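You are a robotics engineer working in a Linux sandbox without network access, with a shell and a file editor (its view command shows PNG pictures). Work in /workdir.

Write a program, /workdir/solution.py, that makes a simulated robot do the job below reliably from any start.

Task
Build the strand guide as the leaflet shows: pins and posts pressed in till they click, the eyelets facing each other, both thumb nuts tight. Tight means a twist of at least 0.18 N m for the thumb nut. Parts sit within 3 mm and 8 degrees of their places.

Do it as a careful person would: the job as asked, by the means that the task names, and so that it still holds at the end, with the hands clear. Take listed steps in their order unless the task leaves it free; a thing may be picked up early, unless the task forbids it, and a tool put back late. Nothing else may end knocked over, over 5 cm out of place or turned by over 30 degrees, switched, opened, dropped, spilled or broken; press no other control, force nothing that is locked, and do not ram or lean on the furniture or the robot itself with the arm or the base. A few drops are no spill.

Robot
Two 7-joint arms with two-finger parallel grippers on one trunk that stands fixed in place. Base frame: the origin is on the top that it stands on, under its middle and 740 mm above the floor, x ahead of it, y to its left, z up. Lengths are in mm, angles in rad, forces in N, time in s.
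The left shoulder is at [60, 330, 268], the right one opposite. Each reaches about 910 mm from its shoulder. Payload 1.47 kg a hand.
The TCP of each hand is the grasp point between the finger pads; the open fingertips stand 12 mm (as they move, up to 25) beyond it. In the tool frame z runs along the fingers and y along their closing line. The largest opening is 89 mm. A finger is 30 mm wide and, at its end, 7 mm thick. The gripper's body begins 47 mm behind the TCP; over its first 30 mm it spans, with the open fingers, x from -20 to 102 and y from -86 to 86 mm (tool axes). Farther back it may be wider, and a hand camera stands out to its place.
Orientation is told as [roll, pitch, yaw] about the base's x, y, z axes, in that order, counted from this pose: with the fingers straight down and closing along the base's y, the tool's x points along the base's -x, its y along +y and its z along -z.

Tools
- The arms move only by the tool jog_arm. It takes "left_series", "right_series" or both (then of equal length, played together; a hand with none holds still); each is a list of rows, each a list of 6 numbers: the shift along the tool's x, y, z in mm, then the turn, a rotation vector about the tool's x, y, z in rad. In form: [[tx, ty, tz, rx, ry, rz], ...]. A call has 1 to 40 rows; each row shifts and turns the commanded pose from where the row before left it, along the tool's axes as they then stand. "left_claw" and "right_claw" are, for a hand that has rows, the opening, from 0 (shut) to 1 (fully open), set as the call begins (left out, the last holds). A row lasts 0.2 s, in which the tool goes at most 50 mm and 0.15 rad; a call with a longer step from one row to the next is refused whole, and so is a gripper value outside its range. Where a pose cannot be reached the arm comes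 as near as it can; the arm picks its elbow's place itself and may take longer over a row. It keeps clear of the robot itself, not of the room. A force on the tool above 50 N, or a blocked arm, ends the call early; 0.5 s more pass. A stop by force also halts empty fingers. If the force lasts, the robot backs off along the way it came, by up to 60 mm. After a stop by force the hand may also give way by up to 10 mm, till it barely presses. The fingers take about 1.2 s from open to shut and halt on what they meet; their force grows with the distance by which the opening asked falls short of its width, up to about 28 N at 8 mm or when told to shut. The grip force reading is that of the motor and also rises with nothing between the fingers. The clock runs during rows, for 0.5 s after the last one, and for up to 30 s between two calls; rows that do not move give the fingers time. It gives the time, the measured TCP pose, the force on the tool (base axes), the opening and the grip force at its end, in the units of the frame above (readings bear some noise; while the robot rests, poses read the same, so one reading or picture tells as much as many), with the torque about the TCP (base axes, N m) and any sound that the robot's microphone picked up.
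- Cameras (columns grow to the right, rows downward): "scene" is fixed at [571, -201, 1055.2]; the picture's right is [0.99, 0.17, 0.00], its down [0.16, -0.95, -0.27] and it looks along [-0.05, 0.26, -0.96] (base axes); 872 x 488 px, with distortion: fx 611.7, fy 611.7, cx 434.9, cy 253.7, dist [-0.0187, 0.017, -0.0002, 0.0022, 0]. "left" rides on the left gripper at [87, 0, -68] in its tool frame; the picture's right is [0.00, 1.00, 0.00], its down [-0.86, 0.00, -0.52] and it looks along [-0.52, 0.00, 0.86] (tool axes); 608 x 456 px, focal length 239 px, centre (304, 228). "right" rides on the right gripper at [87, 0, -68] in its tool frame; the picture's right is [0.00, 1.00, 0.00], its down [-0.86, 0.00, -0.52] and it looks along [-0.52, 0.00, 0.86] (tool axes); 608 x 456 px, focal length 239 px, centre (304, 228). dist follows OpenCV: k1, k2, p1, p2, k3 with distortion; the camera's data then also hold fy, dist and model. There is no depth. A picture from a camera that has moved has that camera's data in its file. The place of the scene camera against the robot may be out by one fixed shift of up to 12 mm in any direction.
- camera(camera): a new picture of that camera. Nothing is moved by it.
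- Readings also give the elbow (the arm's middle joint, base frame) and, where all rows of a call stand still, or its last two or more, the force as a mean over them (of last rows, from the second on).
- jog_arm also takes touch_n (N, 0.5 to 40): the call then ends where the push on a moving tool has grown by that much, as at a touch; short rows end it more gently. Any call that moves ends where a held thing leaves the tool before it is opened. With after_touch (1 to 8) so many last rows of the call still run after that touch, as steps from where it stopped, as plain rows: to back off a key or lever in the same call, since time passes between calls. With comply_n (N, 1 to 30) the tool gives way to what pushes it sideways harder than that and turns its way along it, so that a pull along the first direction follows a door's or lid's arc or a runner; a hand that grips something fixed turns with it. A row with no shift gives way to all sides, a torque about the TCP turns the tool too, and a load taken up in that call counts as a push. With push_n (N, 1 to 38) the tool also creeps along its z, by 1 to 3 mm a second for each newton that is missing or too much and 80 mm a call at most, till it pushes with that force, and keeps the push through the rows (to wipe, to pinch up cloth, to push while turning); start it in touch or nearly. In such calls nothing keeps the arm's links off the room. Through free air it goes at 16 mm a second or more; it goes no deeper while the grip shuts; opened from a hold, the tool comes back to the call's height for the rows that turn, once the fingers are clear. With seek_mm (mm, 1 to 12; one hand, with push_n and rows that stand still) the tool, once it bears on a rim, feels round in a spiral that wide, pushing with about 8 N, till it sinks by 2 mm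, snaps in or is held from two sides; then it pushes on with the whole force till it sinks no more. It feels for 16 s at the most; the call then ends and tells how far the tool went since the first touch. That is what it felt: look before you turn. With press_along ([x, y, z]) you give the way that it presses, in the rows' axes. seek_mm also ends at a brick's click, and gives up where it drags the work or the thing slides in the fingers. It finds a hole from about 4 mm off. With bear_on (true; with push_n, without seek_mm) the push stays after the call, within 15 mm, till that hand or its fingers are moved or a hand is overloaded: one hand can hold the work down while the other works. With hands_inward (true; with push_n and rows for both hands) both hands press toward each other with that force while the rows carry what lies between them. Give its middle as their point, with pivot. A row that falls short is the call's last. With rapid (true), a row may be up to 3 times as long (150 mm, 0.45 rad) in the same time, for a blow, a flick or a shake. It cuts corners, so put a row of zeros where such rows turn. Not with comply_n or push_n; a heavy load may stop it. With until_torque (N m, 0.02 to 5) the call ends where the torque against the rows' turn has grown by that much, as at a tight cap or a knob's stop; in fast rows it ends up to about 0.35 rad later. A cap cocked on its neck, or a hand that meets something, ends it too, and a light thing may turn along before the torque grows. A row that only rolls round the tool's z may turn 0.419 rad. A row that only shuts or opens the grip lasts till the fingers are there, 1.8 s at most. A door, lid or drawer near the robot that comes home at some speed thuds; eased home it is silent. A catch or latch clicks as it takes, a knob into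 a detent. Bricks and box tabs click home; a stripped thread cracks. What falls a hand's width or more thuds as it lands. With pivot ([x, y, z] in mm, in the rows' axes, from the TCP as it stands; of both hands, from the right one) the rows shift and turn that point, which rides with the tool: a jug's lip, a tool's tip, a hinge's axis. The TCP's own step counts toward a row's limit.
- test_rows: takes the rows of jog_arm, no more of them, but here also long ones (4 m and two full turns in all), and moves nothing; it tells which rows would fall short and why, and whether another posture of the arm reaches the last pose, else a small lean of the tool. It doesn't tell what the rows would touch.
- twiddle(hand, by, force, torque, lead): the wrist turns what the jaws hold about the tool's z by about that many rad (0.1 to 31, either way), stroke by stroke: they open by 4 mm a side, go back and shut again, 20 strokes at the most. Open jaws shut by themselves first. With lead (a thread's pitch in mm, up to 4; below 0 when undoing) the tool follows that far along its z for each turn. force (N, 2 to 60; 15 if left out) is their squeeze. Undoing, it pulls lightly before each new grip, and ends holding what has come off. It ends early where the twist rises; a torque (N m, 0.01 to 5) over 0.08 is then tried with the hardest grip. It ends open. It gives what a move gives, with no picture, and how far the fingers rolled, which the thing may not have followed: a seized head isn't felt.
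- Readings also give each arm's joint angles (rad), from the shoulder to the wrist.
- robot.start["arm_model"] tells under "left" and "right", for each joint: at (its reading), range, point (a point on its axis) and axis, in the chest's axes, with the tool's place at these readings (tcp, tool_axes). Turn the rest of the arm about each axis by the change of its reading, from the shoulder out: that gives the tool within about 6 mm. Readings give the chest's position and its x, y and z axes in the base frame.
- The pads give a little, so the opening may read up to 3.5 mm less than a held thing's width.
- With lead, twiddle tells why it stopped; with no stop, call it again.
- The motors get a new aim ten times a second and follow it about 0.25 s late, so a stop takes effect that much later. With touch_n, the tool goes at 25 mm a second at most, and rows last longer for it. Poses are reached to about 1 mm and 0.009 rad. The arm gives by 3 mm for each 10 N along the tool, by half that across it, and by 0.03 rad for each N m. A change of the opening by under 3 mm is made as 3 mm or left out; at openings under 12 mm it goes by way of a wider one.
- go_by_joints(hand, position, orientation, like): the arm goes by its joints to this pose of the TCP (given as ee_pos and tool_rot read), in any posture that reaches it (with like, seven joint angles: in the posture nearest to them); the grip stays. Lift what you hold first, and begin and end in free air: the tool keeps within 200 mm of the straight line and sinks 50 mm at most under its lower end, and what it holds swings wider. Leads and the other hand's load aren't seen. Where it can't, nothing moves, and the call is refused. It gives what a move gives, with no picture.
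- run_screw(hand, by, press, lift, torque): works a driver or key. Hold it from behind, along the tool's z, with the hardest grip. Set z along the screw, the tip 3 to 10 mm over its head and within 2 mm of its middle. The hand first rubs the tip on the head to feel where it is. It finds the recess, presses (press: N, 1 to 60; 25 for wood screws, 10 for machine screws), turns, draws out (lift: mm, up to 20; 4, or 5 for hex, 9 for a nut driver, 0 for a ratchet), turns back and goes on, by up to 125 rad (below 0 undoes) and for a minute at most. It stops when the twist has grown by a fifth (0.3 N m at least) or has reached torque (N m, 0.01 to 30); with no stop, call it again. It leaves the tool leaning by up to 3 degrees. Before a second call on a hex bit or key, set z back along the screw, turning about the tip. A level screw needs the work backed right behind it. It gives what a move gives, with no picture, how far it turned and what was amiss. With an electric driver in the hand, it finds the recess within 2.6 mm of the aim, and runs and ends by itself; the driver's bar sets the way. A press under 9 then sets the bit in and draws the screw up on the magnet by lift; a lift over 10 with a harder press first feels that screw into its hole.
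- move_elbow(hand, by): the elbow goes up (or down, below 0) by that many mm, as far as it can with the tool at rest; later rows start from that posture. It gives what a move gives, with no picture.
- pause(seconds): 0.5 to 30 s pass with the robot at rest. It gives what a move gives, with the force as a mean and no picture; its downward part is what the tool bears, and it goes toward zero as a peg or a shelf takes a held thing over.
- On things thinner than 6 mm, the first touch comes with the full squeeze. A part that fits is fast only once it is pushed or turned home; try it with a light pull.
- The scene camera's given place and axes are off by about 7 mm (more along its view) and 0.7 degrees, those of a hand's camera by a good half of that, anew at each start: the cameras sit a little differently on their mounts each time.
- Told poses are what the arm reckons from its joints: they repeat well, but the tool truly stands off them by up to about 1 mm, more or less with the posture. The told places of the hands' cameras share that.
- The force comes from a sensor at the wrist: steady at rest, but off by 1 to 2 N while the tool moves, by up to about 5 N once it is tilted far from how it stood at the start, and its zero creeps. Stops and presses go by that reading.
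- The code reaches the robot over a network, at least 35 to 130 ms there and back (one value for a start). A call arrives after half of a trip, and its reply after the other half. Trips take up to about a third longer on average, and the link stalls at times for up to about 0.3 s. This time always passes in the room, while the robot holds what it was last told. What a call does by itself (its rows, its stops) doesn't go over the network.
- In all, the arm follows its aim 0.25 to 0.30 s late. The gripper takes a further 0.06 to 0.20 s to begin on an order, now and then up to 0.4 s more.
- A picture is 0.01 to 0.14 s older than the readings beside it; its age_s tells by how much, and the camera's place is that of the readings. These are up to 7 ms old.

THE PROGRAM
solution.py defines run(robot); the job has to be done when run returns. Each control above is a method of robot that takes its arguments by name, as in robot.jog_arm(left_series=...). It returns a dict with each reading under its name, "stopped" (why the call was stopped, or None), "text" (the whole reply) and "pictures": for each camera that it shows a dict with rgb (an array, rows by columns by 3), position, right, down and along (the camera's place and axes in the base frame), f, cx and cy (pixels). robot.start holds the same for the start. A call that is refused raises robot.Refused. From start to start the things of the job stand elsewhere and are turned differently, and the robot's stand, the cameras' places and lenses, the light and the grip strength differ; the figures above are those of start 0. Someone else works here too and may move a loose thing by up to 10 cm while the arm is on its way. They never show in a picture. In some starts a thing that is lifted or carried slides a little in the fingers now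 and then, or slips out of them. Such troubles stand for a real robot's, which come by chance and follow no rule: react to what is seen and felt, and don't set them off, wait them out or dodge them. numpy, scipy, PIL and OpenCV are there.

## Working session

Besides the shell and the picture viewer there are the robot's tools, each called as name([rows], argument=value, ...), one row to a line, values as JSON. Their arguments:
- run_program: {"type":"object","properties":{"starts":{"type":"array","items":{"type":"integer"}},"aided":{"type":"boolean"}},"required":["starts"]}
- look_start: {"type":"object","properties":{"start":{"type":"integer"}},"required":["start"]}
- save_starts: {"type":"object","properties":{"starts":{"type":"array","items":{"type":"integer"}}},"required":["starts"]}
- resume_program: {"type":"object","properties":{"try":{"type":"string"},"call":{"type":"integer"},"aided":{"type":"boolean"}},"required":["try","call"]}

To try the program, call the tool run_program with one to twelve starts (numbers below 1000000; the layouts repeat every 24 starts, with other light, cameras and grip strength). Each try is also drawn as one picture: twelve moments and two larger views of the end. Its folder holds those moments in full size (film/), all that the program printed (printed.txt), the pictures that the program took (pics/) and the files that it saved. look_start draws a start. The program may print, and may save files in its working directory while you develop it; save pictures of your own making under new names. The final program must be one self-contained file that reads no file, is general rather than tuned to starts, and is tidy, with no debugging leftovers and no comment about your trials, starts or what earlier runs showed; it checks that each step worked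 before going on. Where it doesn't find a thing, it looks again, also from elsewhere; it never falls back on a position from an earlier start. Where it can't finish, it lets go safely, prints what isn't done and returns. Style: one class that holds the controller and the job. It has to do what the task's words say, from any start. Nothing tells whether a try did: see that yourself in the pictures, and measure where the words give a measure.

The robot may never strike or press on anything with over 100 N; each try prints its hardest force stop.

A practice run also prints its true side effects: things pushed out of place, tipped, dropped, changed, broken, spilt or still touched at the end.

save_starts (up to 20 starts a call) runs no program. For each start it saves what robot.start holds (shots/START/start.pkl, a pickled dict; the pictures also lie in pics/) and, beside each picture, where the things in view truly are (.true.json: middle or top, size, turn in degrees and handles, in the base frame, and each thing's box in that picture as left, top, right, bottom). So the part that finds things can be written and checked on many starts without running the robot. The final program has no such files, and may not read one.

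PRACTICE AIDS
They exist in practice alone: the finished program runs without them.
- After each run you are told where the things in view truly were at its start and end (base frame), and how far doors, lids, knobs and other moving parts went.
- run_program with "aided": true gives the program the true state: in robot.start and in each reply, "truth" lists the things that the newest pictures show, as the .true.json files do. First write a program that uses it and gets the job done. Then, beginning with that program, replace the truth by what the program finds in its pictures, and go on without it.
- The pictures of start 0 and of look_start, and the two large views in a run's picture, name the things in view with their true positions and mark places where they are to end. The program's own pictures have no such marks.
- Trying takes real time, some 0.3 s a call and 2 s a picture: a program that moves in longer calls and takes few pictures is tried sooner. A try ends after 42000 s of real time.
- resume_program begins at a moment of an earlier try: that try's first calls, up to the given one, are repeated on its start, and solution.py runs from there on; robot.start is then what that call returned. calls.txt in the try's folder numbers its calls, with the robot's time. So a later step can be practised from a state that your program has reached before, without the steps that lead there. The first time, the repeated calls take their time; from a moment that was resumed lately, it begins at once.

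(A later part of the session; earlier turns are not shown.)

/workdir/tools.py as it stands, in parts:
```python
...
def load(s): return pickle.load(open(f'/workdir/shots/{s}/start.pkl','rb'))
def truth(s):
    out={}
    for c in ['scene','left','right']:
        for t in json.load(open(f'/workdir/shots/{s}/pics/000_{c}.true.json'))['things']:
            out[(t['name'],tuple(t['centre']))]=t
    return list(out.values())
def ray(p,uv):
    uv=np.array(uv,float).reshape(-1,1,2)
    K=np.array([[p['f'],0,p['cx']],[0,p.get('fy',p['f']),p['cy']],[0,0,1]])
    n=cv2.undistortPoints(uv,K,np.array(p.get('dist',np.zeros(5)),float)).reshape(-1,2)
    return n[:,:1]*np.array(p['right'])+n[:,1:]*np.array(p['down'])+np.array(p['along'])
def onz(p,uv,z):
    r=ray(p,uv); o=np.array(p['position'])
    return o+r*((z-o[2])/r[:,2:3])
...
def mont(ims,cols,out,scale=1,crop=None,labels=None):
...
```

```bash
cd /workdir; ls; cat tools.py; cat kin.py; cat lib0.py
```

```text
e.py
geo1.py
geo2.py
kin.py
kin2.py
lib0.py
pics
runs
shots
solution.py
start0
tmp
tools.py
import pickle, json, numpy as np, cv2
from PIL import Image
def load(s): return pickle.load(open(f'/workdir/shots/{s}/start.pkl','rb'))
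def truth(s):
    out={}
    for c in ['scene','left','right']:
        for t in json.load(open(f'/workdir/shots/{s}/pics/000_{c}.true.json'))['things']:
            out[(t['name'],tuple(t['centre']))]=t
    return list(out.values())
def ray(p,uv):
    uv=np.array(uv,float).reshape(-1,1,2)
    K=np.array([[p['f'],0,p['cx']],[0,p.get('fy',p['f']),p['cy']],[0,0,1]])
    n=cv2.undistortPoints(uv,K,np.array(p.get('dist',np.zeros(5)),float)).reshape(-1,2)
    return n[:,:1]*np.array(p['right'])+n[:,1:]*np.array(p['down'])+np.array(p['along'])
def onz(p,uv,z):
    r=ray(p,uv); o=np.array(p['position'])
    return o+r*((z-o[2])/r[:,2:3])
import glob,os
def pic(path):
    d=json.load(open(path.replace('.png','.json'))); d['rgb']=np.array(Image.open(path).convert('RGB'))
    for k in ['position','right','down','along']: d[k]=np.array(d[k],float)
    return d
def mont(ims,cols,out,scale=1,crop=None,labels=None):
    L=[]
    for k,i in enumerate(ims):
        lab=labels[k] if labels else None
        if isinstance(i,str):
            lab=lab or os.path.basename(i)[:-4]; i=np.array(Image.open(i).convert('RGB'))
        if crop: i=i[crop[1]:crop[3],crop[0]:crop[2]]
        if i.ndim==2: i=np.dstack([i]*3)
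        i=cv2.resize(np.ascontiguousarray(i),None,fx=scale,fy=scale,interpolation=cv2.INTER_CUBIC if scale>1 else cv2.INTER_AREA)
        if lab: cv2.putText(i,str(lab),(3,14),0,0.5,(255,255,0),1)
        L.append(i)
    h=max(i.shape[0] for i in L); w=max(i.shape[1] for i in L)
    rows=-(-len(L)//cols); M=np.zeros((rows*h,cols*w,3),np.uint8)
    for k,i in enumerate(L): M[k//cols*h:k//cols*h+i.shape[0],k%cols*w:k%cols*w+i.shape[1]]=i
    Image.fromarray(M).save(out)
def pk(run,name): return pickle.load(open(glob.glob(f'/workdir/runs/{run}*/**/{name}.pkl',recursive=True)[0],'rb'))
from tools import *
from scipy.spatial.transform import Rotation as Rot
from scipy.optimize import least_squares
R0=np.diag([-1.,1.,-1.])
def ori(yaw,tilt=0.): return Rot.from_euler('z',yaw).as_matrix()@Rot.from_euler('y',-tilt).as_matrix()@R0
def fk(m,q):
    R=np.eye(3);t=np.array([0,0,268.]);pts=[];ax=[]
    for p,a,d in zip(np.array(m['point']),np.array(m['axis']),np.array(q)-m['at']):
        pts.append(R@p+t);ax.append(R@a)
        Q=Rot.from_rotvec(a/np.linalg.norm(a)*d).as_matrix(); t=t+R@(p-Q@p);R=R@Q
    return R@m['tcp']+t,R@np.array(m['tool_axes']).T,np.array(pts),np.array(ax)
if __name__=='__main__':
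  np.set_printoptions(suppress=True,precision=2,linewidth=150)
  for s in (0,1,8):
   M=load(s)['arm_model']
   for h in ('left','right'):
    p,R,pts,ax=fk(M[h],np.zeros(7))
    print(s,h,p,R.round(2).tolist());
    if s==0: print(np.c_[pts,ax])
  m=M['right']
  print(m['range'])
  for j4 in (0,.2,.4,1,2,2.5,2.8,3,3.159): p,R,pts,ax=fk(m,[0,0,0,j4,0,0,0]);print(j4,np.linalg.norm(pts[4]-pts[0]))
  for s in range(28): d=load(s);print(s,d['left_joint angles'],d['right_joint angles'])
import numpy as np, pickle, cv2, os
from scipy.spatial.transform import Rotation as Rot
from scipy.optimize import least_squares
np.set_printoptions(suppress=True,precision=2,linewidth=150)
R0=np.diag([-1.,1.,-1.]); d=np.radians; UP=np.array([0,0,1.])
def ori(yaw,tilt=0.):
    return Rot.from_euler('z',yaw).as_matrix()@Rot.from_euler('y',-tilt).as_matrix()@R0
def fk(m,q):
    R=np.eye(3);t=np.array([0,0,268.])
    for p,a,dd in zip(np.array(m['point']),np.array(m['axis']),np.array(q)-m['at']):
        Q=Rot.from_rotvec(a/np.linalg.norm(a)*dd).as_matrix(); t=t+R@(p-Q@p);R=R@Q
    return R@m['tcp']+t,R@np.array(m['tool_axes']).T
class J:
    def __init__(s,robot):
        s.r=robot; s.st=robot.start; s.M=robot.start.get('arm_model') or pickle.load(open('/workdir/shots/0/start.pkl','rb'))['arm_model']
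        s.aim={h:s.pose(h) for h in ('left','right')}
    def pose(s,h): return np.array(s.st[h+'_ee_pos']),Rot.from_euler('xyz',s.st[h+'_tool_rot']).as_matrix()@R0
    def F(s,h): return np.array(s.st[h+'_ft_force'])
    def rep(s,h,tag,p=None,R=None):
        r=s.st;q,Q=s.pose(h)
        extra=[l for l in r['text'].split('\n') if not l.startswith(('left','right','chest','time_s','stop'))]
        print(tag,h[0],q,'' if p is None else 'err %s %.3f'%((q-p).round(1),Rot.from_matrix(Q.T@R).magnitude()),'F',r[h+'_ft_force'],'w',r[h+'_gripper_width'],(r['stopped'] or '')[:70],extra or '', np.array(r[h+'_joint angles']) if tag in('go','J') else '')
    def move(s,h,p,R=None,step=40,tag='mv',free=True,**kw):
        p0,Ra=s.aim[h]; p=np.array(p,float); R=Ra if R is None else R
        w=Rot.from_matrix(Ra.T@R).as_rotvec()
        n=int(max(1,np.ceil(np.linalg.norm(p-p0)/step),np.ceil(np.linalg.norm(w)/0.14)))
        rows=[]
        for i in range(n):
            Ri=Ra@Rot.from_rotvec(w*i/n).as_matrix()
            rows.append([*(Ri.T@(p-p0)/n),*(w/n)])
        s.st=s.r.jog_arm(**{h+'_series':np.array(rows+[[0]*6]).tolist()},**kw); s.rep(h,tag,p,R)
        s.aim[h]=(p,R)
        if s.st['stopped']: s.aim[h]=(s.pose(h)[0],R)
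        elif free and np.linalg.norm(s.pose(h)[0]-p)>2:
            s.aim[h]=s.pose(h); s.move(h,p,R,free=False)
    def by(s,h,v,**kw): s.move(h,s.aim[h][0]+v,free=False,**kw)
    def still(s,h,n=2,tag='still',**kw):
        s.st=s.r.jog_arm(**{h+'_series':[[0]*6]*n},**kw); s.rep(h,tag)
    def ik(s,h,p,R,flip=0):
        m=s.M[h];lo,hi=np.array(m['range']).T;sg=m['axis'][0][2]
        v=np.array(p[:2])-m['point'][0][:2];az=np.arctan2(v[1],v[0])
        rel=(np.arctan2(R[1,1],R[0,1])-np.pi/2-az)%(2*np.pi)
        seed=np.array([az,0.1,0,1.9,0,1.2,np.pi-rel])
        if flip: seed=np.array([az+.8*flip,-.2,-.7*flip,2.8,2.8*flip,-.5,(2*np.pi-rel-2.8*flip)%(2*np.pi)-np.pi])
        seed[::2]*=sg
        def f(q):
            a,b=fk(m,q);return np.r_[(a-p),300*Rot.from_matrix(b@R.T).as_rotvec(),(q-seed)*.3]
        r=least_squares(f,np.clip(seed,lo+.1,hi-.1),bounds=(lo+.05,hi-.05));return r.x
    def hop(s,h,q,a=None,b=None):
        if a is None: a,b=fk(s.M[h],q)
        s.st=s.r.go_by_joints(hand=h,position=list(map(float,a)),orientation=Rot.from_matrix(b@R0).as_euler('xyz').tolist(),like=q.tolist())
    def go(s,h,p,R,flip=0):
        q=s.ik(h,p,R,flip);q0=np.array(s.st[h+'_joint angles'])
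        if abs(q-q0)[4]>1.6:
            az=.4
            A=np.array([az+.84,-.26,-.71,2.49,2.92,-.86,0]);B=np.array([az,-.19,0,2.49,0,.85,0])
            if flip: A,B=B,A
            A[6]=q0[6];B[6]=q[6]
            for t in np.linspace(0,1,11): s.hop(h,A+(B-A)*t)
        s.hop(h,q,p,R);s.rep(h,'go',np.array(p),R)
        s.aim[h]=(np.array(p,float),R)
    def grip(s,h,w,n=1):
        s.st=s.r.jog_arm(**{h+'_series':[[0]*6]*n,h+'_claw':w/89.}); s.rep(h,'grip')
    def cam(s,h,name):
        r=s.r.camera(camera=h); p,R=s.pose(h if h!='scene' else 'left')
        pickle.dump((r['pictures'][h],p,R),open(name+'.pkl','wb')); return r['pictures'][h]
    def pick(s,h,top,z,R,w,name,flip=0,dx=0):
        H=130
        s.move(h,[*s.aim[h][0][:2],max(H,s.aim[h][0][2])])
        p=np.array([top[0],top[1],z])-R[:,0]*dx
        s.go(h,[*p[:2],H],R,flip);s.grip(h,w)
        s.move(h,[*p[:2],top[2]+35]); s.cam(h,name+'_pre')
        s.move(h,p,step=8,touch_n=8);s.grip(h,0);s.cam(h,name+'_got')
        a,b=s.pose(h);held=b.T@(np.array(top)-a);held[1]=0
        s.move(h,[*p[:2],H]);return held
    def unload(s,h):
        for i in range(6):
            F=s.F(h)
            if np.linalg.norm(F)<3: break
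            s.by(h,F/2.2,tag='unload')
        s.aim[h]=(s.pose(h)[0],s.aim[h][1])
    def place(s,h,held,top,depth,R,name,press=0):
        top=np.array(top);p=top-R@held
        s.go(h,[*p[:2],s.aim[h][0][2]],R)
        s.move(h,p+UP*(depth+12));s.cam(h,name+'_hov')
        for dz in (4,4):
            a,b=s.pose(h);e=top-(a+b@held);s.by(h,[e[0],e[1],-dz],tag='fine')
        a,b=s.pose(h);print('miss',top-(a+b@held))
        s.move(h,[*s.aim[h][0][:2],p[2]-2],step=2,touch_n=4,tag='touch',free=False)
        left=s.pose(h)[0][2]-p[2];print('left',left)
        if left>depth-1.5:
            s.still(h,3,push_n=10,seek_mm=4,press_along=(R.T@-UP).tolist(),tag='seek')
        for i in range(14):
            F=s.F(h);left=s.pose(h)[0][2]-p[2]
            if 'snap' in s.st['text'] or F[2]>(press or 6): break
            s.by(h,[F[0]/2.2,F[1]/2.2,-3],tag='press')
        print(name,'left',s.pose(h)[0][2]-p[2])
        s.unload(h);s.cam(h,name+'_in')
    def leave(s,h,w,name):
        s.grip(h,w);s.move(h,[*s.aim[h][0][:2],130]);s.cam(h,name+'_done')
def base(x,y,z): return Rot.from_euler('z',.636).as_matrix()@[x,y,0]+[444.3,112.66,z]
HOLES=[(30,16.5),(-30,16.5),(60,-16.5),(0,-16.5),(-60,-16.5)]
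```

```bash
cd /workdir; cat geo1.py; cat geo2.py; ls shots/0 shots/0/pics; ls runs 2>/dev/null | head -30
```

```text
from tools import *
from scipy.optimize import least_squares
from scipy.spatial.transform import Rotation as Rot
from scipy.ndimage import map_coordinates
def proj(p,P,c=np.zeros(6)):
    C=np.array([p['right'],p['down'],p['along']]).T
    u,_,vt=np.linalg.svd(C);C=u@vt
    q=((np.asarray(P,float)-p['position'])@C-c[:3])@Rot.from_rotvec(c[3:]).as_matrix()
    return q[...,:2]/q[...,2:]*p['f']+[p['cx'],p['cy']]
def edges(img,uv,nrm,r,sign):
    t=np.arange(-r,r+.01,.25)
    pts=uv[:,None]+nrm[:,None]*t[None,:,None]
    if img.ndim==2:
        pr=map_coordinates(img,[pts[...,1],pts[...,0]],order=3,mode='nearest')
        g=(pr[:,4:]-pr[:,:-4])*sign
    else:
        pr=np.stack([map_coordinates(img[...,k],[pts[...,1],pts[...,0]],order=3,mode='nearest') for k in range(3)],-1)
        g=np.linalg.norm(pr[:,4:]-pr[:,:-4],axis=-1)
    k=np.clip(g.argmax(1),1,g.shape[1]-2);i=np.arange(len(g))
    a,b,c=g[i,k-1],g[i,k],g[i,k+1]
    d=np.clip((a-c)/(2*(a-2*b+c)-1e-9),-1,1)
    ok=(uv>3).all(1)&(uv[:,0]<604)&(uv[:,1]<452)
    return uv+nrm*(t[k+2]+d*.25)[:,None],b*ok
if __name__=='__main__':
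  V=[pk('005','base%d'%k)[0] for k in range(7)]+[pic('runs/004_start0/pics/%03d_right.png'%k) for k in (5,7,10,12,15)]
  # params: cam6, base x y yaw z, hx, hy1, hx2, hy2, r, sx, sy, s, L, W
  x0=np.array([0,0,0,0,0,0,444,113,np.radians(36),14, 60,-16,30,16,4,107,0,5,125,52.])
  def model(x):
    hx,hy1,hx2,hy2,r,sx,sy,s,L,W=x[10:]
    P=[];N=[];K=[]
    a=np.linspace(0,2*np.pi,16,endpoint=False);e=np.c_[np.cos(a),np.sin(a)]
    for c in [(-hx,hy1),(0,hy1),(hx,hy1),(-hx2,hy2),(hx2,hy2)]: P+=list(c+r*e);N+=list(e);K+=[0]*16
    for c in [(-sx,sy),(sx,sy)]:
      for n in np.array([(1,0),(0,1),(-1,0),(0,-1.)]):
        for t in (-.5,0,.5): P.append(c+n*s+n[::-1]*t*s);N.append(n);K.append(0)
    for n in np.array([(1,0),(0,1),(-1,0),(0,-1.)]):
        for t in np.linspace(-.9,.9,15): P.append((n+n[::-1]*t)*[L,W]);N.append(n);K.append(1)
    R=Rot.from_euler('z',x[8]).as_matrix()
    P=np.c_[P,np.zeros(len(P))]@R.T+[x[6],x[7],x[9]];N=np.c_[N,np.zeros(len(N))]@R.T
    return P,N,np.array(K)
  p=V[0]; g=p['rgb'].mean(2)
  n,l,st,ce=cv2.connectedComponentsWithStats((g<60).astype(np.uint8))
  Q=onz(p,ce[(st[:,4]>20)&(st[:,4]<400)],14)-[444,113,0]
  Q=Q@Rot.from_euler('z',np.radians(36)).as_matrix(); Q=Q[(abs(Q[:,0])<125)&(abs(Q[:,1])<50)];print(Q.round(1))
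  x=np.r_[x0,np.zeros(6*len(V))]
  def cam(x,k): return x[:6]+x[20+6*k:26+6*k]
  for r in (7,5,3,2,2):
    obs=[]
    P,N,K=model(x[:20])
    for k,p in enumerate(V):
      uv=proj(p,P,cam(x,k));T=np.cross([0,0,1],N);t=proj(p,P+T*.1,cam(x,k))-uv;n=t[:,::-1]*[1,-1];n/=np.linalg.norm(n,axis=1)[:,None]
      n*=np.sign(((proj(p,P+N*.1,cam(x,k))-uv)*n).sum(1))[:,None]
      g=p['rgb'].astype(float)
      q,s=edges(g.mean(2),uv,n,r,1);q2,s2=edges(g[...,2],uv,n,r,-1)
      q[K==1]=q2[K==1];s[K==1]=s2[K==1]
      obs.append((q,n,s>15))
    def res(x):
      P,_,_=model(x[:20])
      return np.concatenate([(((proj(p,P,cam(x,k))-o[0])*o[1]).sum(1))[o[2]] for k,(p,o) in enumerate(zip(V,obs))]+[(x[20:].reshape(-1,6)/[.5,.5,.5,.002,.002,.002]).ravel()*.3])
    s=least_squares(res,x,loss='soft_l1',f_scale=.3);x=s.x;print(np.median(abs(s.fun)).round(3),x[:20].round(3))
  print(x[20:].reshape(-1,6).round(3))
from geo1 import *
np.set_printoptions(suppress=True,precision=2,linewidth=150)
c=np.array([-.787,-1.847,-2.479,-.001,-.0015,.0007])
def rect(p,o,yaw,z,W,H,s,c=c):
    X,Y=np.meshgrid(np.arange(-W,W,1/s),np.arange(H,-H,-1/s))
    P=np.stack([X,Y,0*X],-1)@Rot.from_euler('z',yaw).as_matrix().T+[o[0],o[1],z]
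    uv=proj(p,P,c).astype(np.float32)
    im=cv2.remap(p['rgb'],uv[...,0],uv[...,1],cv2.INTER_CUBIC)
    for x in range(-W,W,10): im[:6,int((x+W)*s)]=(255,0,0);im[::12,int((x+W)*s)]=(255,0,0)
    for y in range(-H,H,10): im[int((y+H)*s),::12]=(255,0,0)
    return im
if __name__=='__main__':
  V=[pk('005','base%d'%k)[0] for k in (3,5)]+[pic('runs/004_start0/pics/%03d_right.png'%k) for k in (10,15)]
  Rb=Rot.from_euler('z',.636).as_matrix()
  I=[]
  for z in (17.4,57.5):
    for sx in (-75,75):
      o=Rb@[sx,35,0]+[444.3,112.66,0]
      I+=[rect(p,o,.636,z,10,10,10) for p in V]
  mont(I,8,'tmp/a.png')
  V=[pic('runs/004_start0/pics/%03d_left.png'%k) for k in (27,29)]
  mont([rect(p,(685,321),np.radians(49),23,100,50,4,np.zeros(6)) for p in V],2,'tmp/b.png')
shots/0:
pics
start.pkl

shots/0/pics:
000_left.json
000_left.png
000_left.true.json
000_right.json
000_right.png
000_right.true.json
000_scene.json
000_scene.png
000_scene.true.json
002_start1
004_start0
005_start0
006_start0
007_start0
008_start0
009_start0
010_start0
011_start0
012_start0
013_start0
014_start0
014_start11
014_start18
015_start18
```

```bash
cd /workdir; python3 -c "
from tools import *
S=list(range(24,46))+[57,62]
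mont([f'shots/{s}/pics/000_scene.png' for s in S],4,'tmp/a.png',scale=.5,labels=[f'{s} L{s%24}' for s in S])
"; cat kin2.py | head -60; cat shots/0/pics/000_scene.true.json | head -c 3000
```

```text
from kin import *
np.set_printoptions(suppress=True,precision=2,linewidth=150)
m=load(0)['arm_model']['right'];lo,hi=np.array(m['range']).T
def ik(p,R,seed):
    def f(q):
        a,b,pts,_=fk(m,q);return np.r_[(a-p),300*Rot.from_matrix(b@R.T).as_rotvec(),(q-seed)*.3]
    s=least_squares(f,seed,bounds=(lo+.05,hi-.05));return s.x,np.linalg.norm(s.fun[:6])
rng=np.random.default_rng(0)
for r in (150,200,250):
  out=[]
  for k in range(60):
    seed=np.array([rng.uniform(-1,3),rng.uniform(-1.5,1),rng.uniform(-2,2),2.7,rng.uniform(-3,3),rng.uniform(-1,1),0])
    p=np.array([60+r*np.cos(1.2),-330+r*np.sin(1.2),50])
    q,e=ik(p,ori(1.2+np.pi),seed)
    if e<.5:
        pts=fk(m,q)[2]
        out.append(np.r_[q,np.linalg.norm(pts[4]-pts[0]),pts[3]-pts[0]])
  out=np.array(out);out=out[out[:,-1]>180];print(r);print(out[np.argsort(-out[:,-1])][::2])
{"time_s": 0.0, "things": [{"name": "strand guide base", "centre": [444.0, 113.0, 29.0], "size": [250.0, 104.0, 58.0], "yaw": 36.0, "tilt": 0, "foot_top_z": [0.0, 58.0], "box": [325, 177, 476, 288]}, {"name": "grooved roller", "centre": [266.0, -274.0, 11.0], "size": [36.0, 36.0, 14.0], "yaw": 41.0, "tilt": 0, "foot_top_z": [4.0, 18.0], "box": [238, 423, 262, 445]}, {"name": "grooved roller", "centre": [327.0, -221.0, 11.0], "size": [36.0, 36.0, 14.0], "yaw": 41.0, "tilt": 0, "foot_top_z": [4.0, 18.0], "box": [281, 397, 305, 419]}, {"name": "grooved roller", "centre": [387.0, -168.0, 11.0], "size": [36.0, 36.0, 14.0], "yaw": 41.0, "tilt": 0, "foot_top_z": [4.0, 18.0], "box": [324, 372, 347, 394]}, {"name": "grooved roller", "centre": [247.0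, -191.0, 11.0], "size": [36.0, 36.0, 14.0], "yaw": 41.0, "tilt": 0, "foot_top_z": [4.0, 18.0], "box": [240, 371, 264, 392]}, {"name": "grooved roller", "centre": [307.0, -138.0, 11.0], "size": [36.0, 36.0, 14.0], "yaw": 41.0, "tilt": 0, "foot_top_z": [4.0, 18.0], "box": [282, 346, 305, 368]}, {"name": "spacer sleeve", "centre": [780.0, 197.0, 15.0], "size": [18.0, 18.0, 22.0], "yaw": 49.0, "tilt": 0, "foot_top_z": [4.0, 26.0], "box": [588, 212, 600, 226]}, {"name": "spacer sleeve", "centre": [822.0, 245.0, 15.0], "size": [18.0, 18.0, 22.0], "yaw": 49.0, "tilt": 0, "foot_top_z": [4.0, 26.0], "box": [613, 191, 626, 205]}, {"name": "roller guard", "centre": [685.0, 321.0, 33.0], "size": [184.0, 88.0, 25.0], "yaw": 49.0, "tilt": 0, "foot_top_z": [20.0, 45.0], "box": [497, 101, 604, 193]}, {"name": "axle pin", "centre": [143.0, -163.0, 25.0], "size": [16.0, 16.0, 40.0], "yaw": 41.0, "tilt": 0, "foot_top_z": [5.0, 45.0], "box": [187, 348, 201, 358]}, {"name": "axle pin", "centre": [180.0, -130.0, 25.0], "size": [16.0, 16.0, 40.0], "yaw": 41.0, "tilt": 0, "foot_top_z": [5.0, 45.0], "box": [214, 333, 227, 343]}, {"name": "axle pin", "centre": [218.0, -97.0, 25.0], "size": [16.0, 16.0, 40.0], "yaw": 41.0, "tilt": 0, "foot_top_z": [5.0, 45.0], "box": [241, 318, 253, 328]}, {"name": "axle pin", "centre": [256.0, -64.0, 25.0], "size": [16.0, 16.0, 40.0], "yaw": 41.0, "tilt": 0, "foot_top_z": [5.0, 45.0], "box": [268, 303, 278, 313]}, {"name": "axle pin", "centre": [293.0, -31.0, 25.0], "size": [16.0, 16.0, 40.0], "yaw": 41.0, "tilt": 0, "foot_top_z": [5.0, 45.0], "box": [294, 288, 304, 298]}, {"name": "eyelet post", "centre": [729.0, 237.0, 22.0], "size": [14.0, 26.0, 34.0], "yaw": 49.0, "tilt": 0, "foot_top_z": [5.0, 39.0], "box": [562, 182, 578, 201]}, {"name": "thumb nut", "centre":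 [731.0, 155.0, 12.0], "size": [27.0, 27.0, 16.0], "yaw": 49.0, "tilt": 0, "foot_top_z": [4.0, 20.0], "box": [556, 228, 572, 244]}]}
```

View /workdir/tmp/a.png

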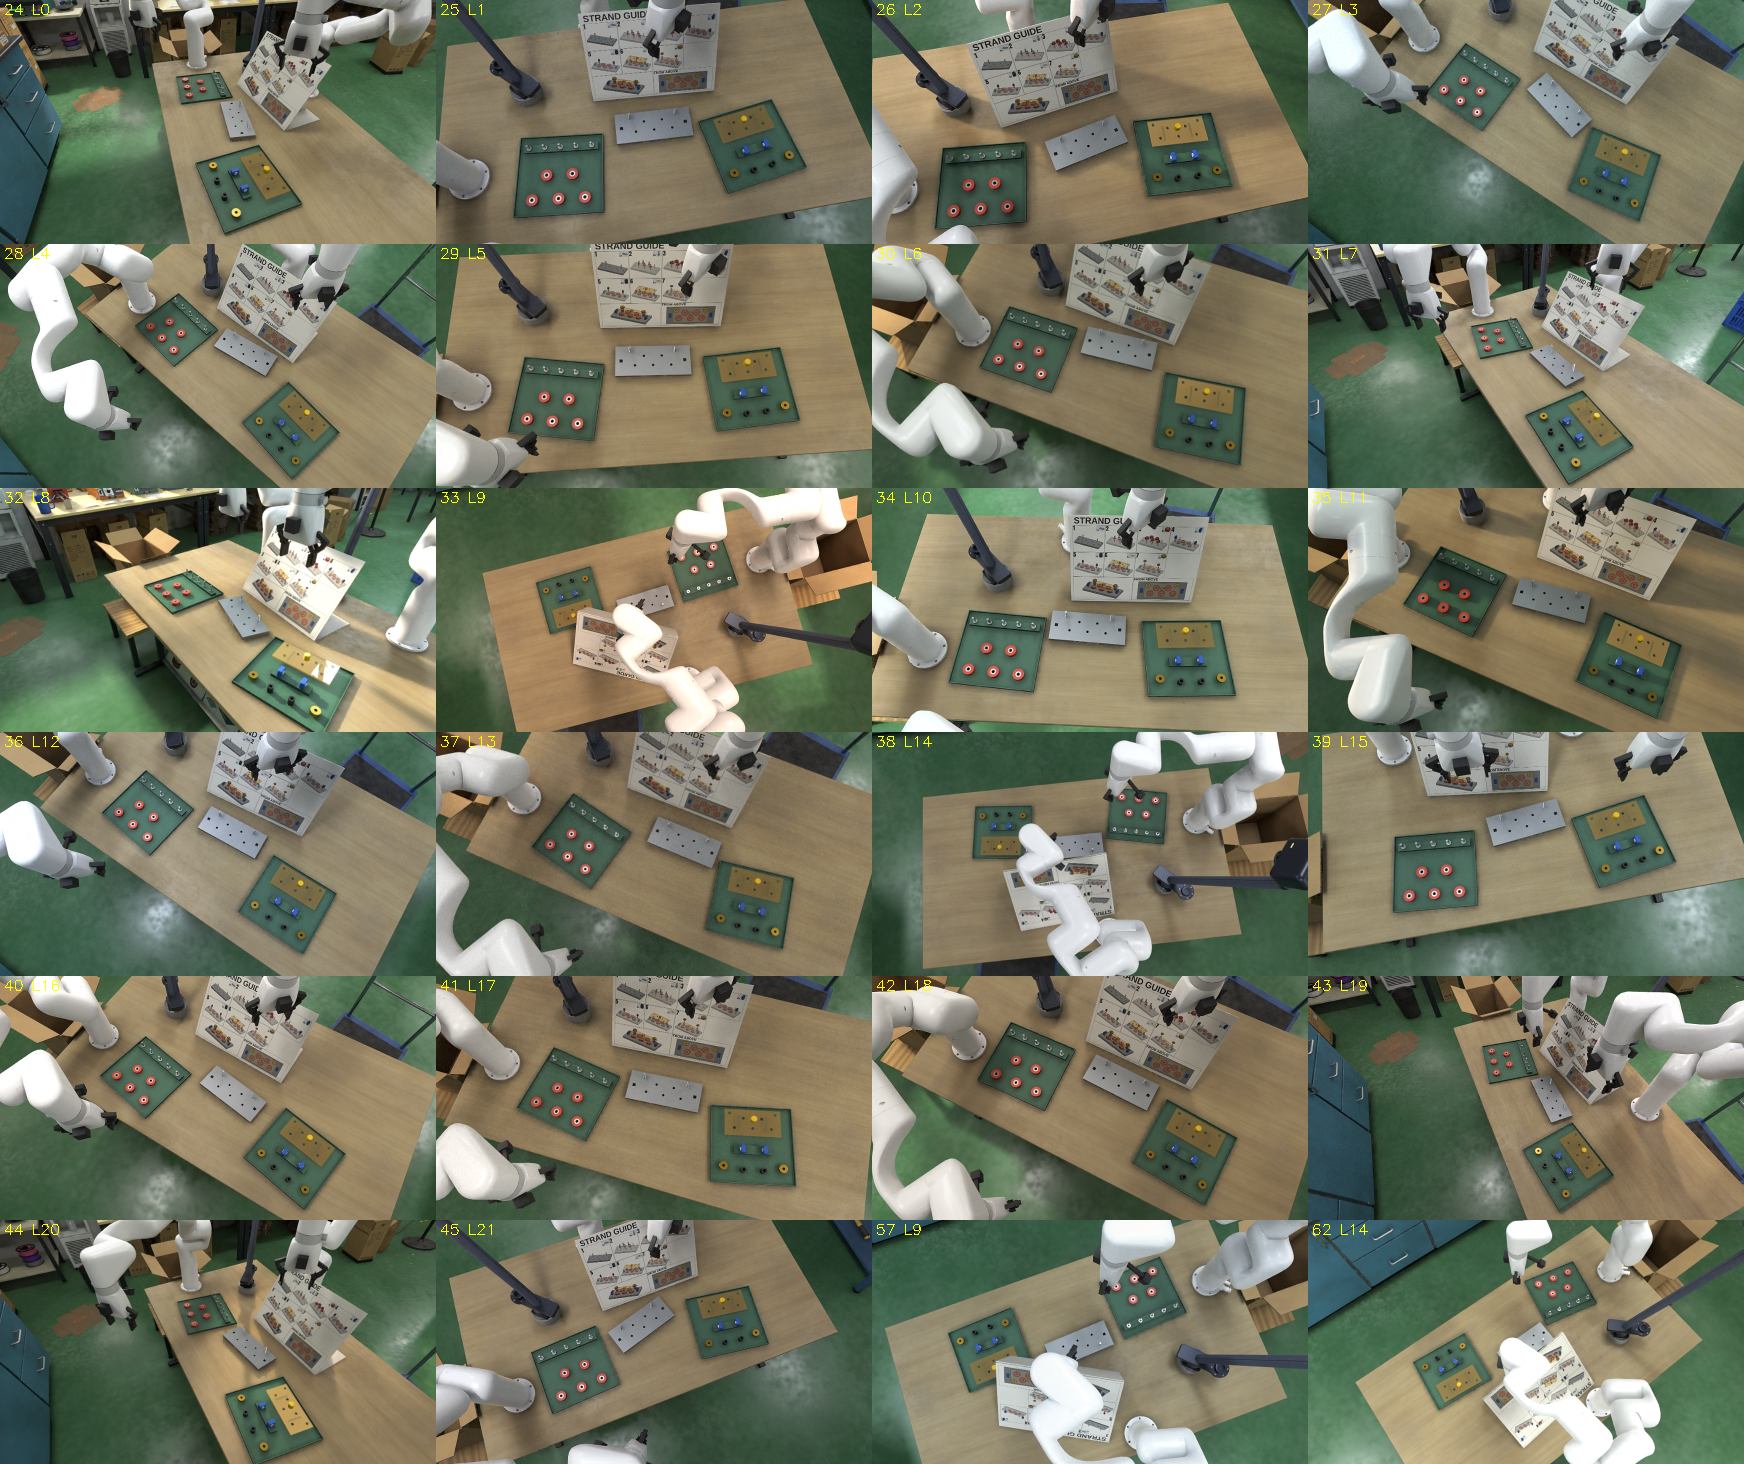

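View /workdir/start0/pics/000_scene.png

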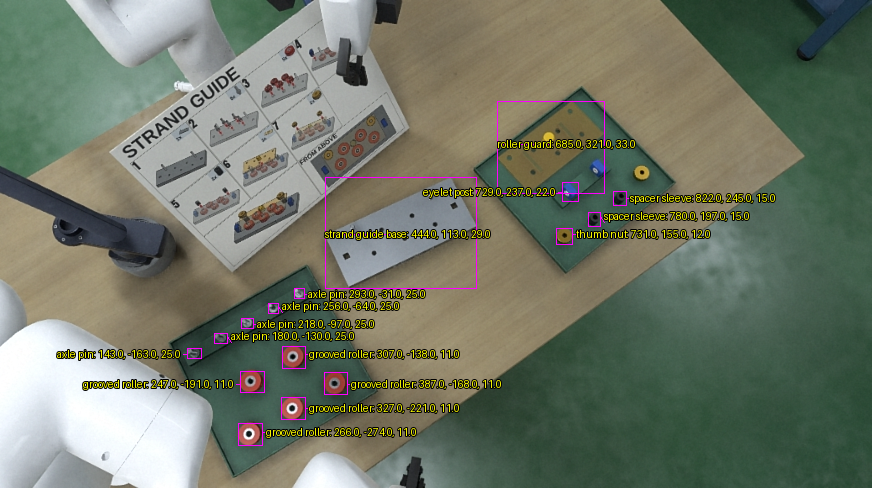

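```bash
cd /workdir; python3 -c "
from tools import *
S=[33,57,38,62]
mont([f'shots/{s}/pics/000_{c}.png' for s in S for c in ('scene','left','right')],3,'tmp/a.png',scale=.8,labels=[f'{s} {c}' for s in S for c in ('scene','left','right')])
for s in S: d=load(s);print(s,d['left_ee_pos'],d['right_ee_pos'],d['pictures']['scene']['position'],[ (t['centre'],t['yaw']) for t in truth(s) if t['name'] in('strand guide base','roller guard')])
"
```

```text
33 [397.7, 236.7, 330.7] [382.7, -85.2, 350.2] [ 295.   250.2 1544.6] [([416.0, 125.0, 29.0], 48.0), ([675.0, 336.0, 33.0], 48.0)]
57 [383.0, 258.8, 351.8] [385.7, -69.8, 321.5] [ 299.2  255.4 1192.8] [([416.0, 125.0, 29.0], 48.0), ([675.0, 336.0, 33.0], 48.0)]
38 [445.2, 267.8, 261.9] [379.0, -99.2, 314.7] [ 124.3  362.  1497.6] [([422.0, 122.0, 29.0], 45.0), ([689.0, 337.0, 33.0], 39.0)]
62 [435.1, 309.6, 283.4] [486.2, -121.4, 245.4] [ 366.8  576.6 1460.3] [([422.0, 122.0, 29.0], 45.0), ([689.0, 337.0, 33.0], 39.0)]
```

View /workdir/tmp/a.png

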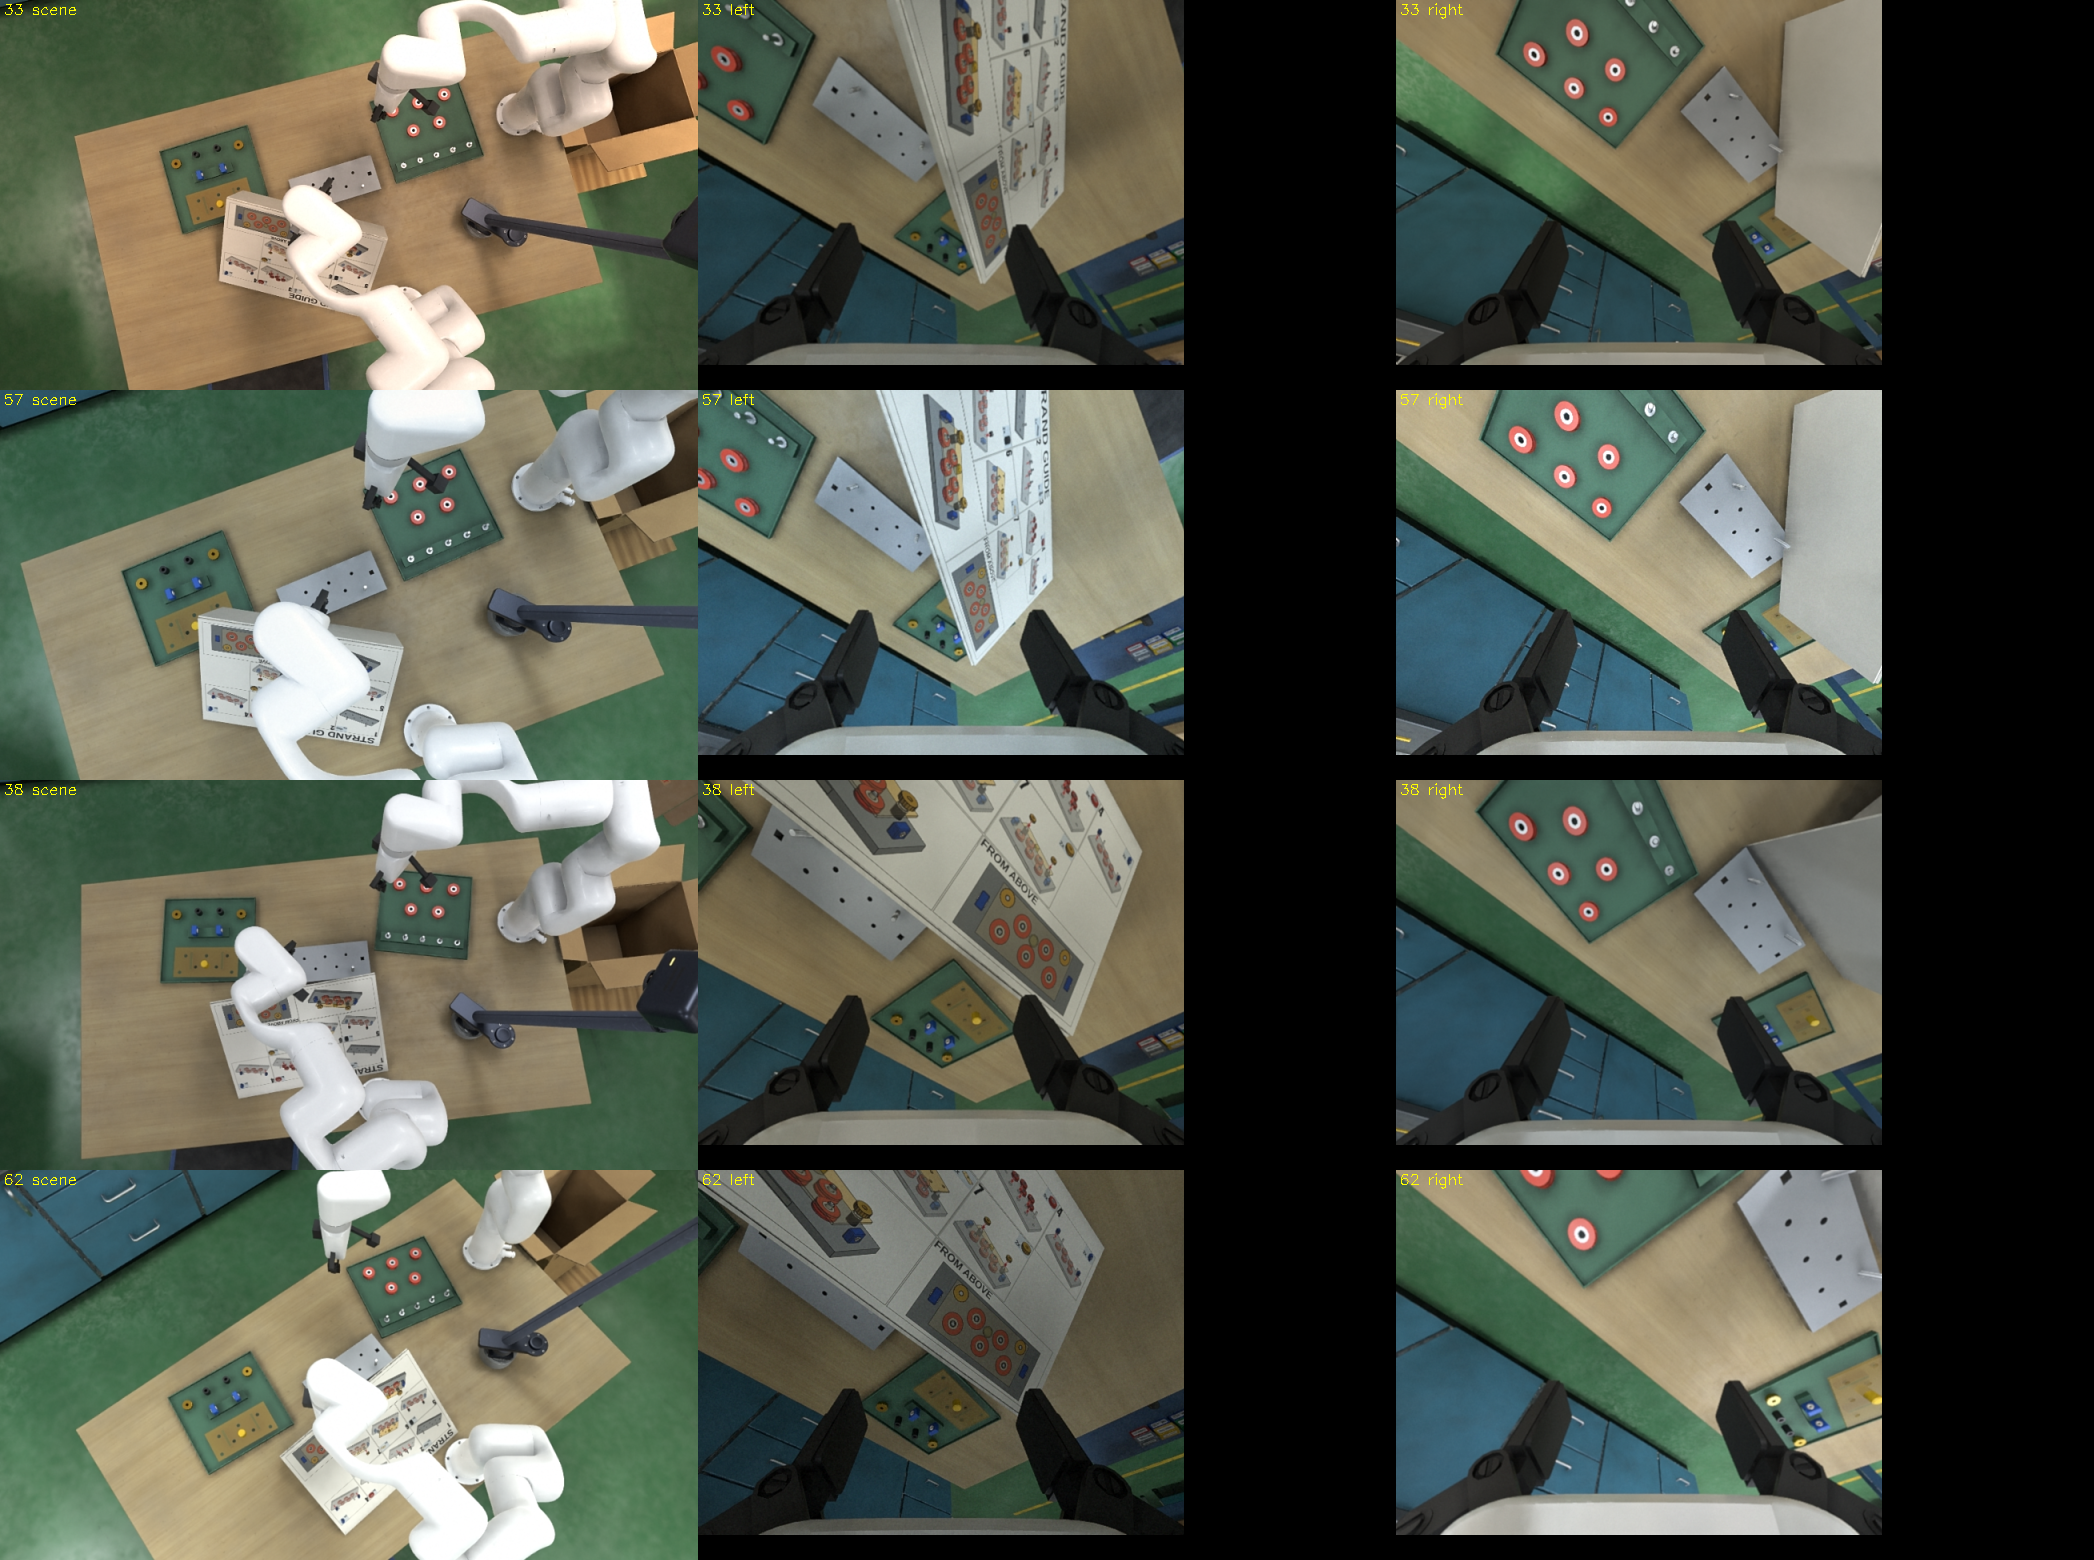

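```bash
cd /workdir; cat > /tmp/t.py <<'E'
from tools import *
np.set_printoptions(suppress=True,precision=1)
def tri(obs):
    A=np.zeros((3,3));b=np.zeros(3)
    for p,uv in obs:
        r=ray(p,[uv])[0];r/=np.linalg.norm(r);M=np.eye(3)-np.outer(r,r);A+=M;b+=M@np.array(p['position'])
    return np.linalg.solve(A,b)
def m(x,y,ox,oy): return ((x-ox)/.8,(y-oy)/.8)
P=load(57)['pictures'];Q=load(33)['pictures']
print('L9 ridge far',tri([(P['left'],m(975,663,698,390)),(P['right'],m(1872,682,1396,390)),(Q['left'],m(983,281,698,0)),(Q['right'],m(1864,276,1396,0))]))
print('ridge near',tri([(P['scene'],m(403,646,0,390)),(Q['scene'],m(387,236,0,0))]),onz(P['scene'],[m(403,646,0,390)],260),onz(P['scene'],[m(403,646,0,390)],212))
print('foot far',tri([(P['left'],m(1052,580,698,390)),(P['scene'],m(203,718,0,390))]),onz(P['left'],[m(1052,580,698,390)],0))
print('foot near',onz(P['scene'],[m(379,745,0,390)],0))
print('back foot',onz(P['right'],[m(1783,620,1396,390),m(1795,404,1396,390)],0),onz(Q['right'],[m(1776,218,1396,0),m(1786,21,1396,0)],0))
P=load(62)['pictures'];Q=load(38)['pictures']
print('L14 ridge far',tri([(P['left'],m(1020,1415,698,1170)),(Q['left'],m(1071,1035,698,780)),(P['scene'],m(282,1459,0,1170)),(Q['scene'],m(211,1002,0,780))]))
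print('ridge near',tri([(P['scene'],m(408,1350,0,1170)),(Q['scene'],m(374,973,0,780))]))
print('foot far',onz(P['left'],[m(1104,1247,698,1170)],0),onz(Q['left'],[m(1142,852,698,780)],0))
print('back foot',onz(Q['right'],[m(1750,846,1396,780),m(1848,978,1396,780)],0))
import pickle;print(pickle.load(open('tmp/leaf.pkl','rb')))
E
PYTHONPATH=. python3 /tmp/t.py
```

```text
Traceback (most recent call last):
  File "/tmp/t.py", line 1, in <module>
    from tools import *
  File "/workdir/tools.py", line 1, in <module>
    import pickle, json, numpy as np, cv2
ModuleNotFoundError: No module named 'cv2'
```

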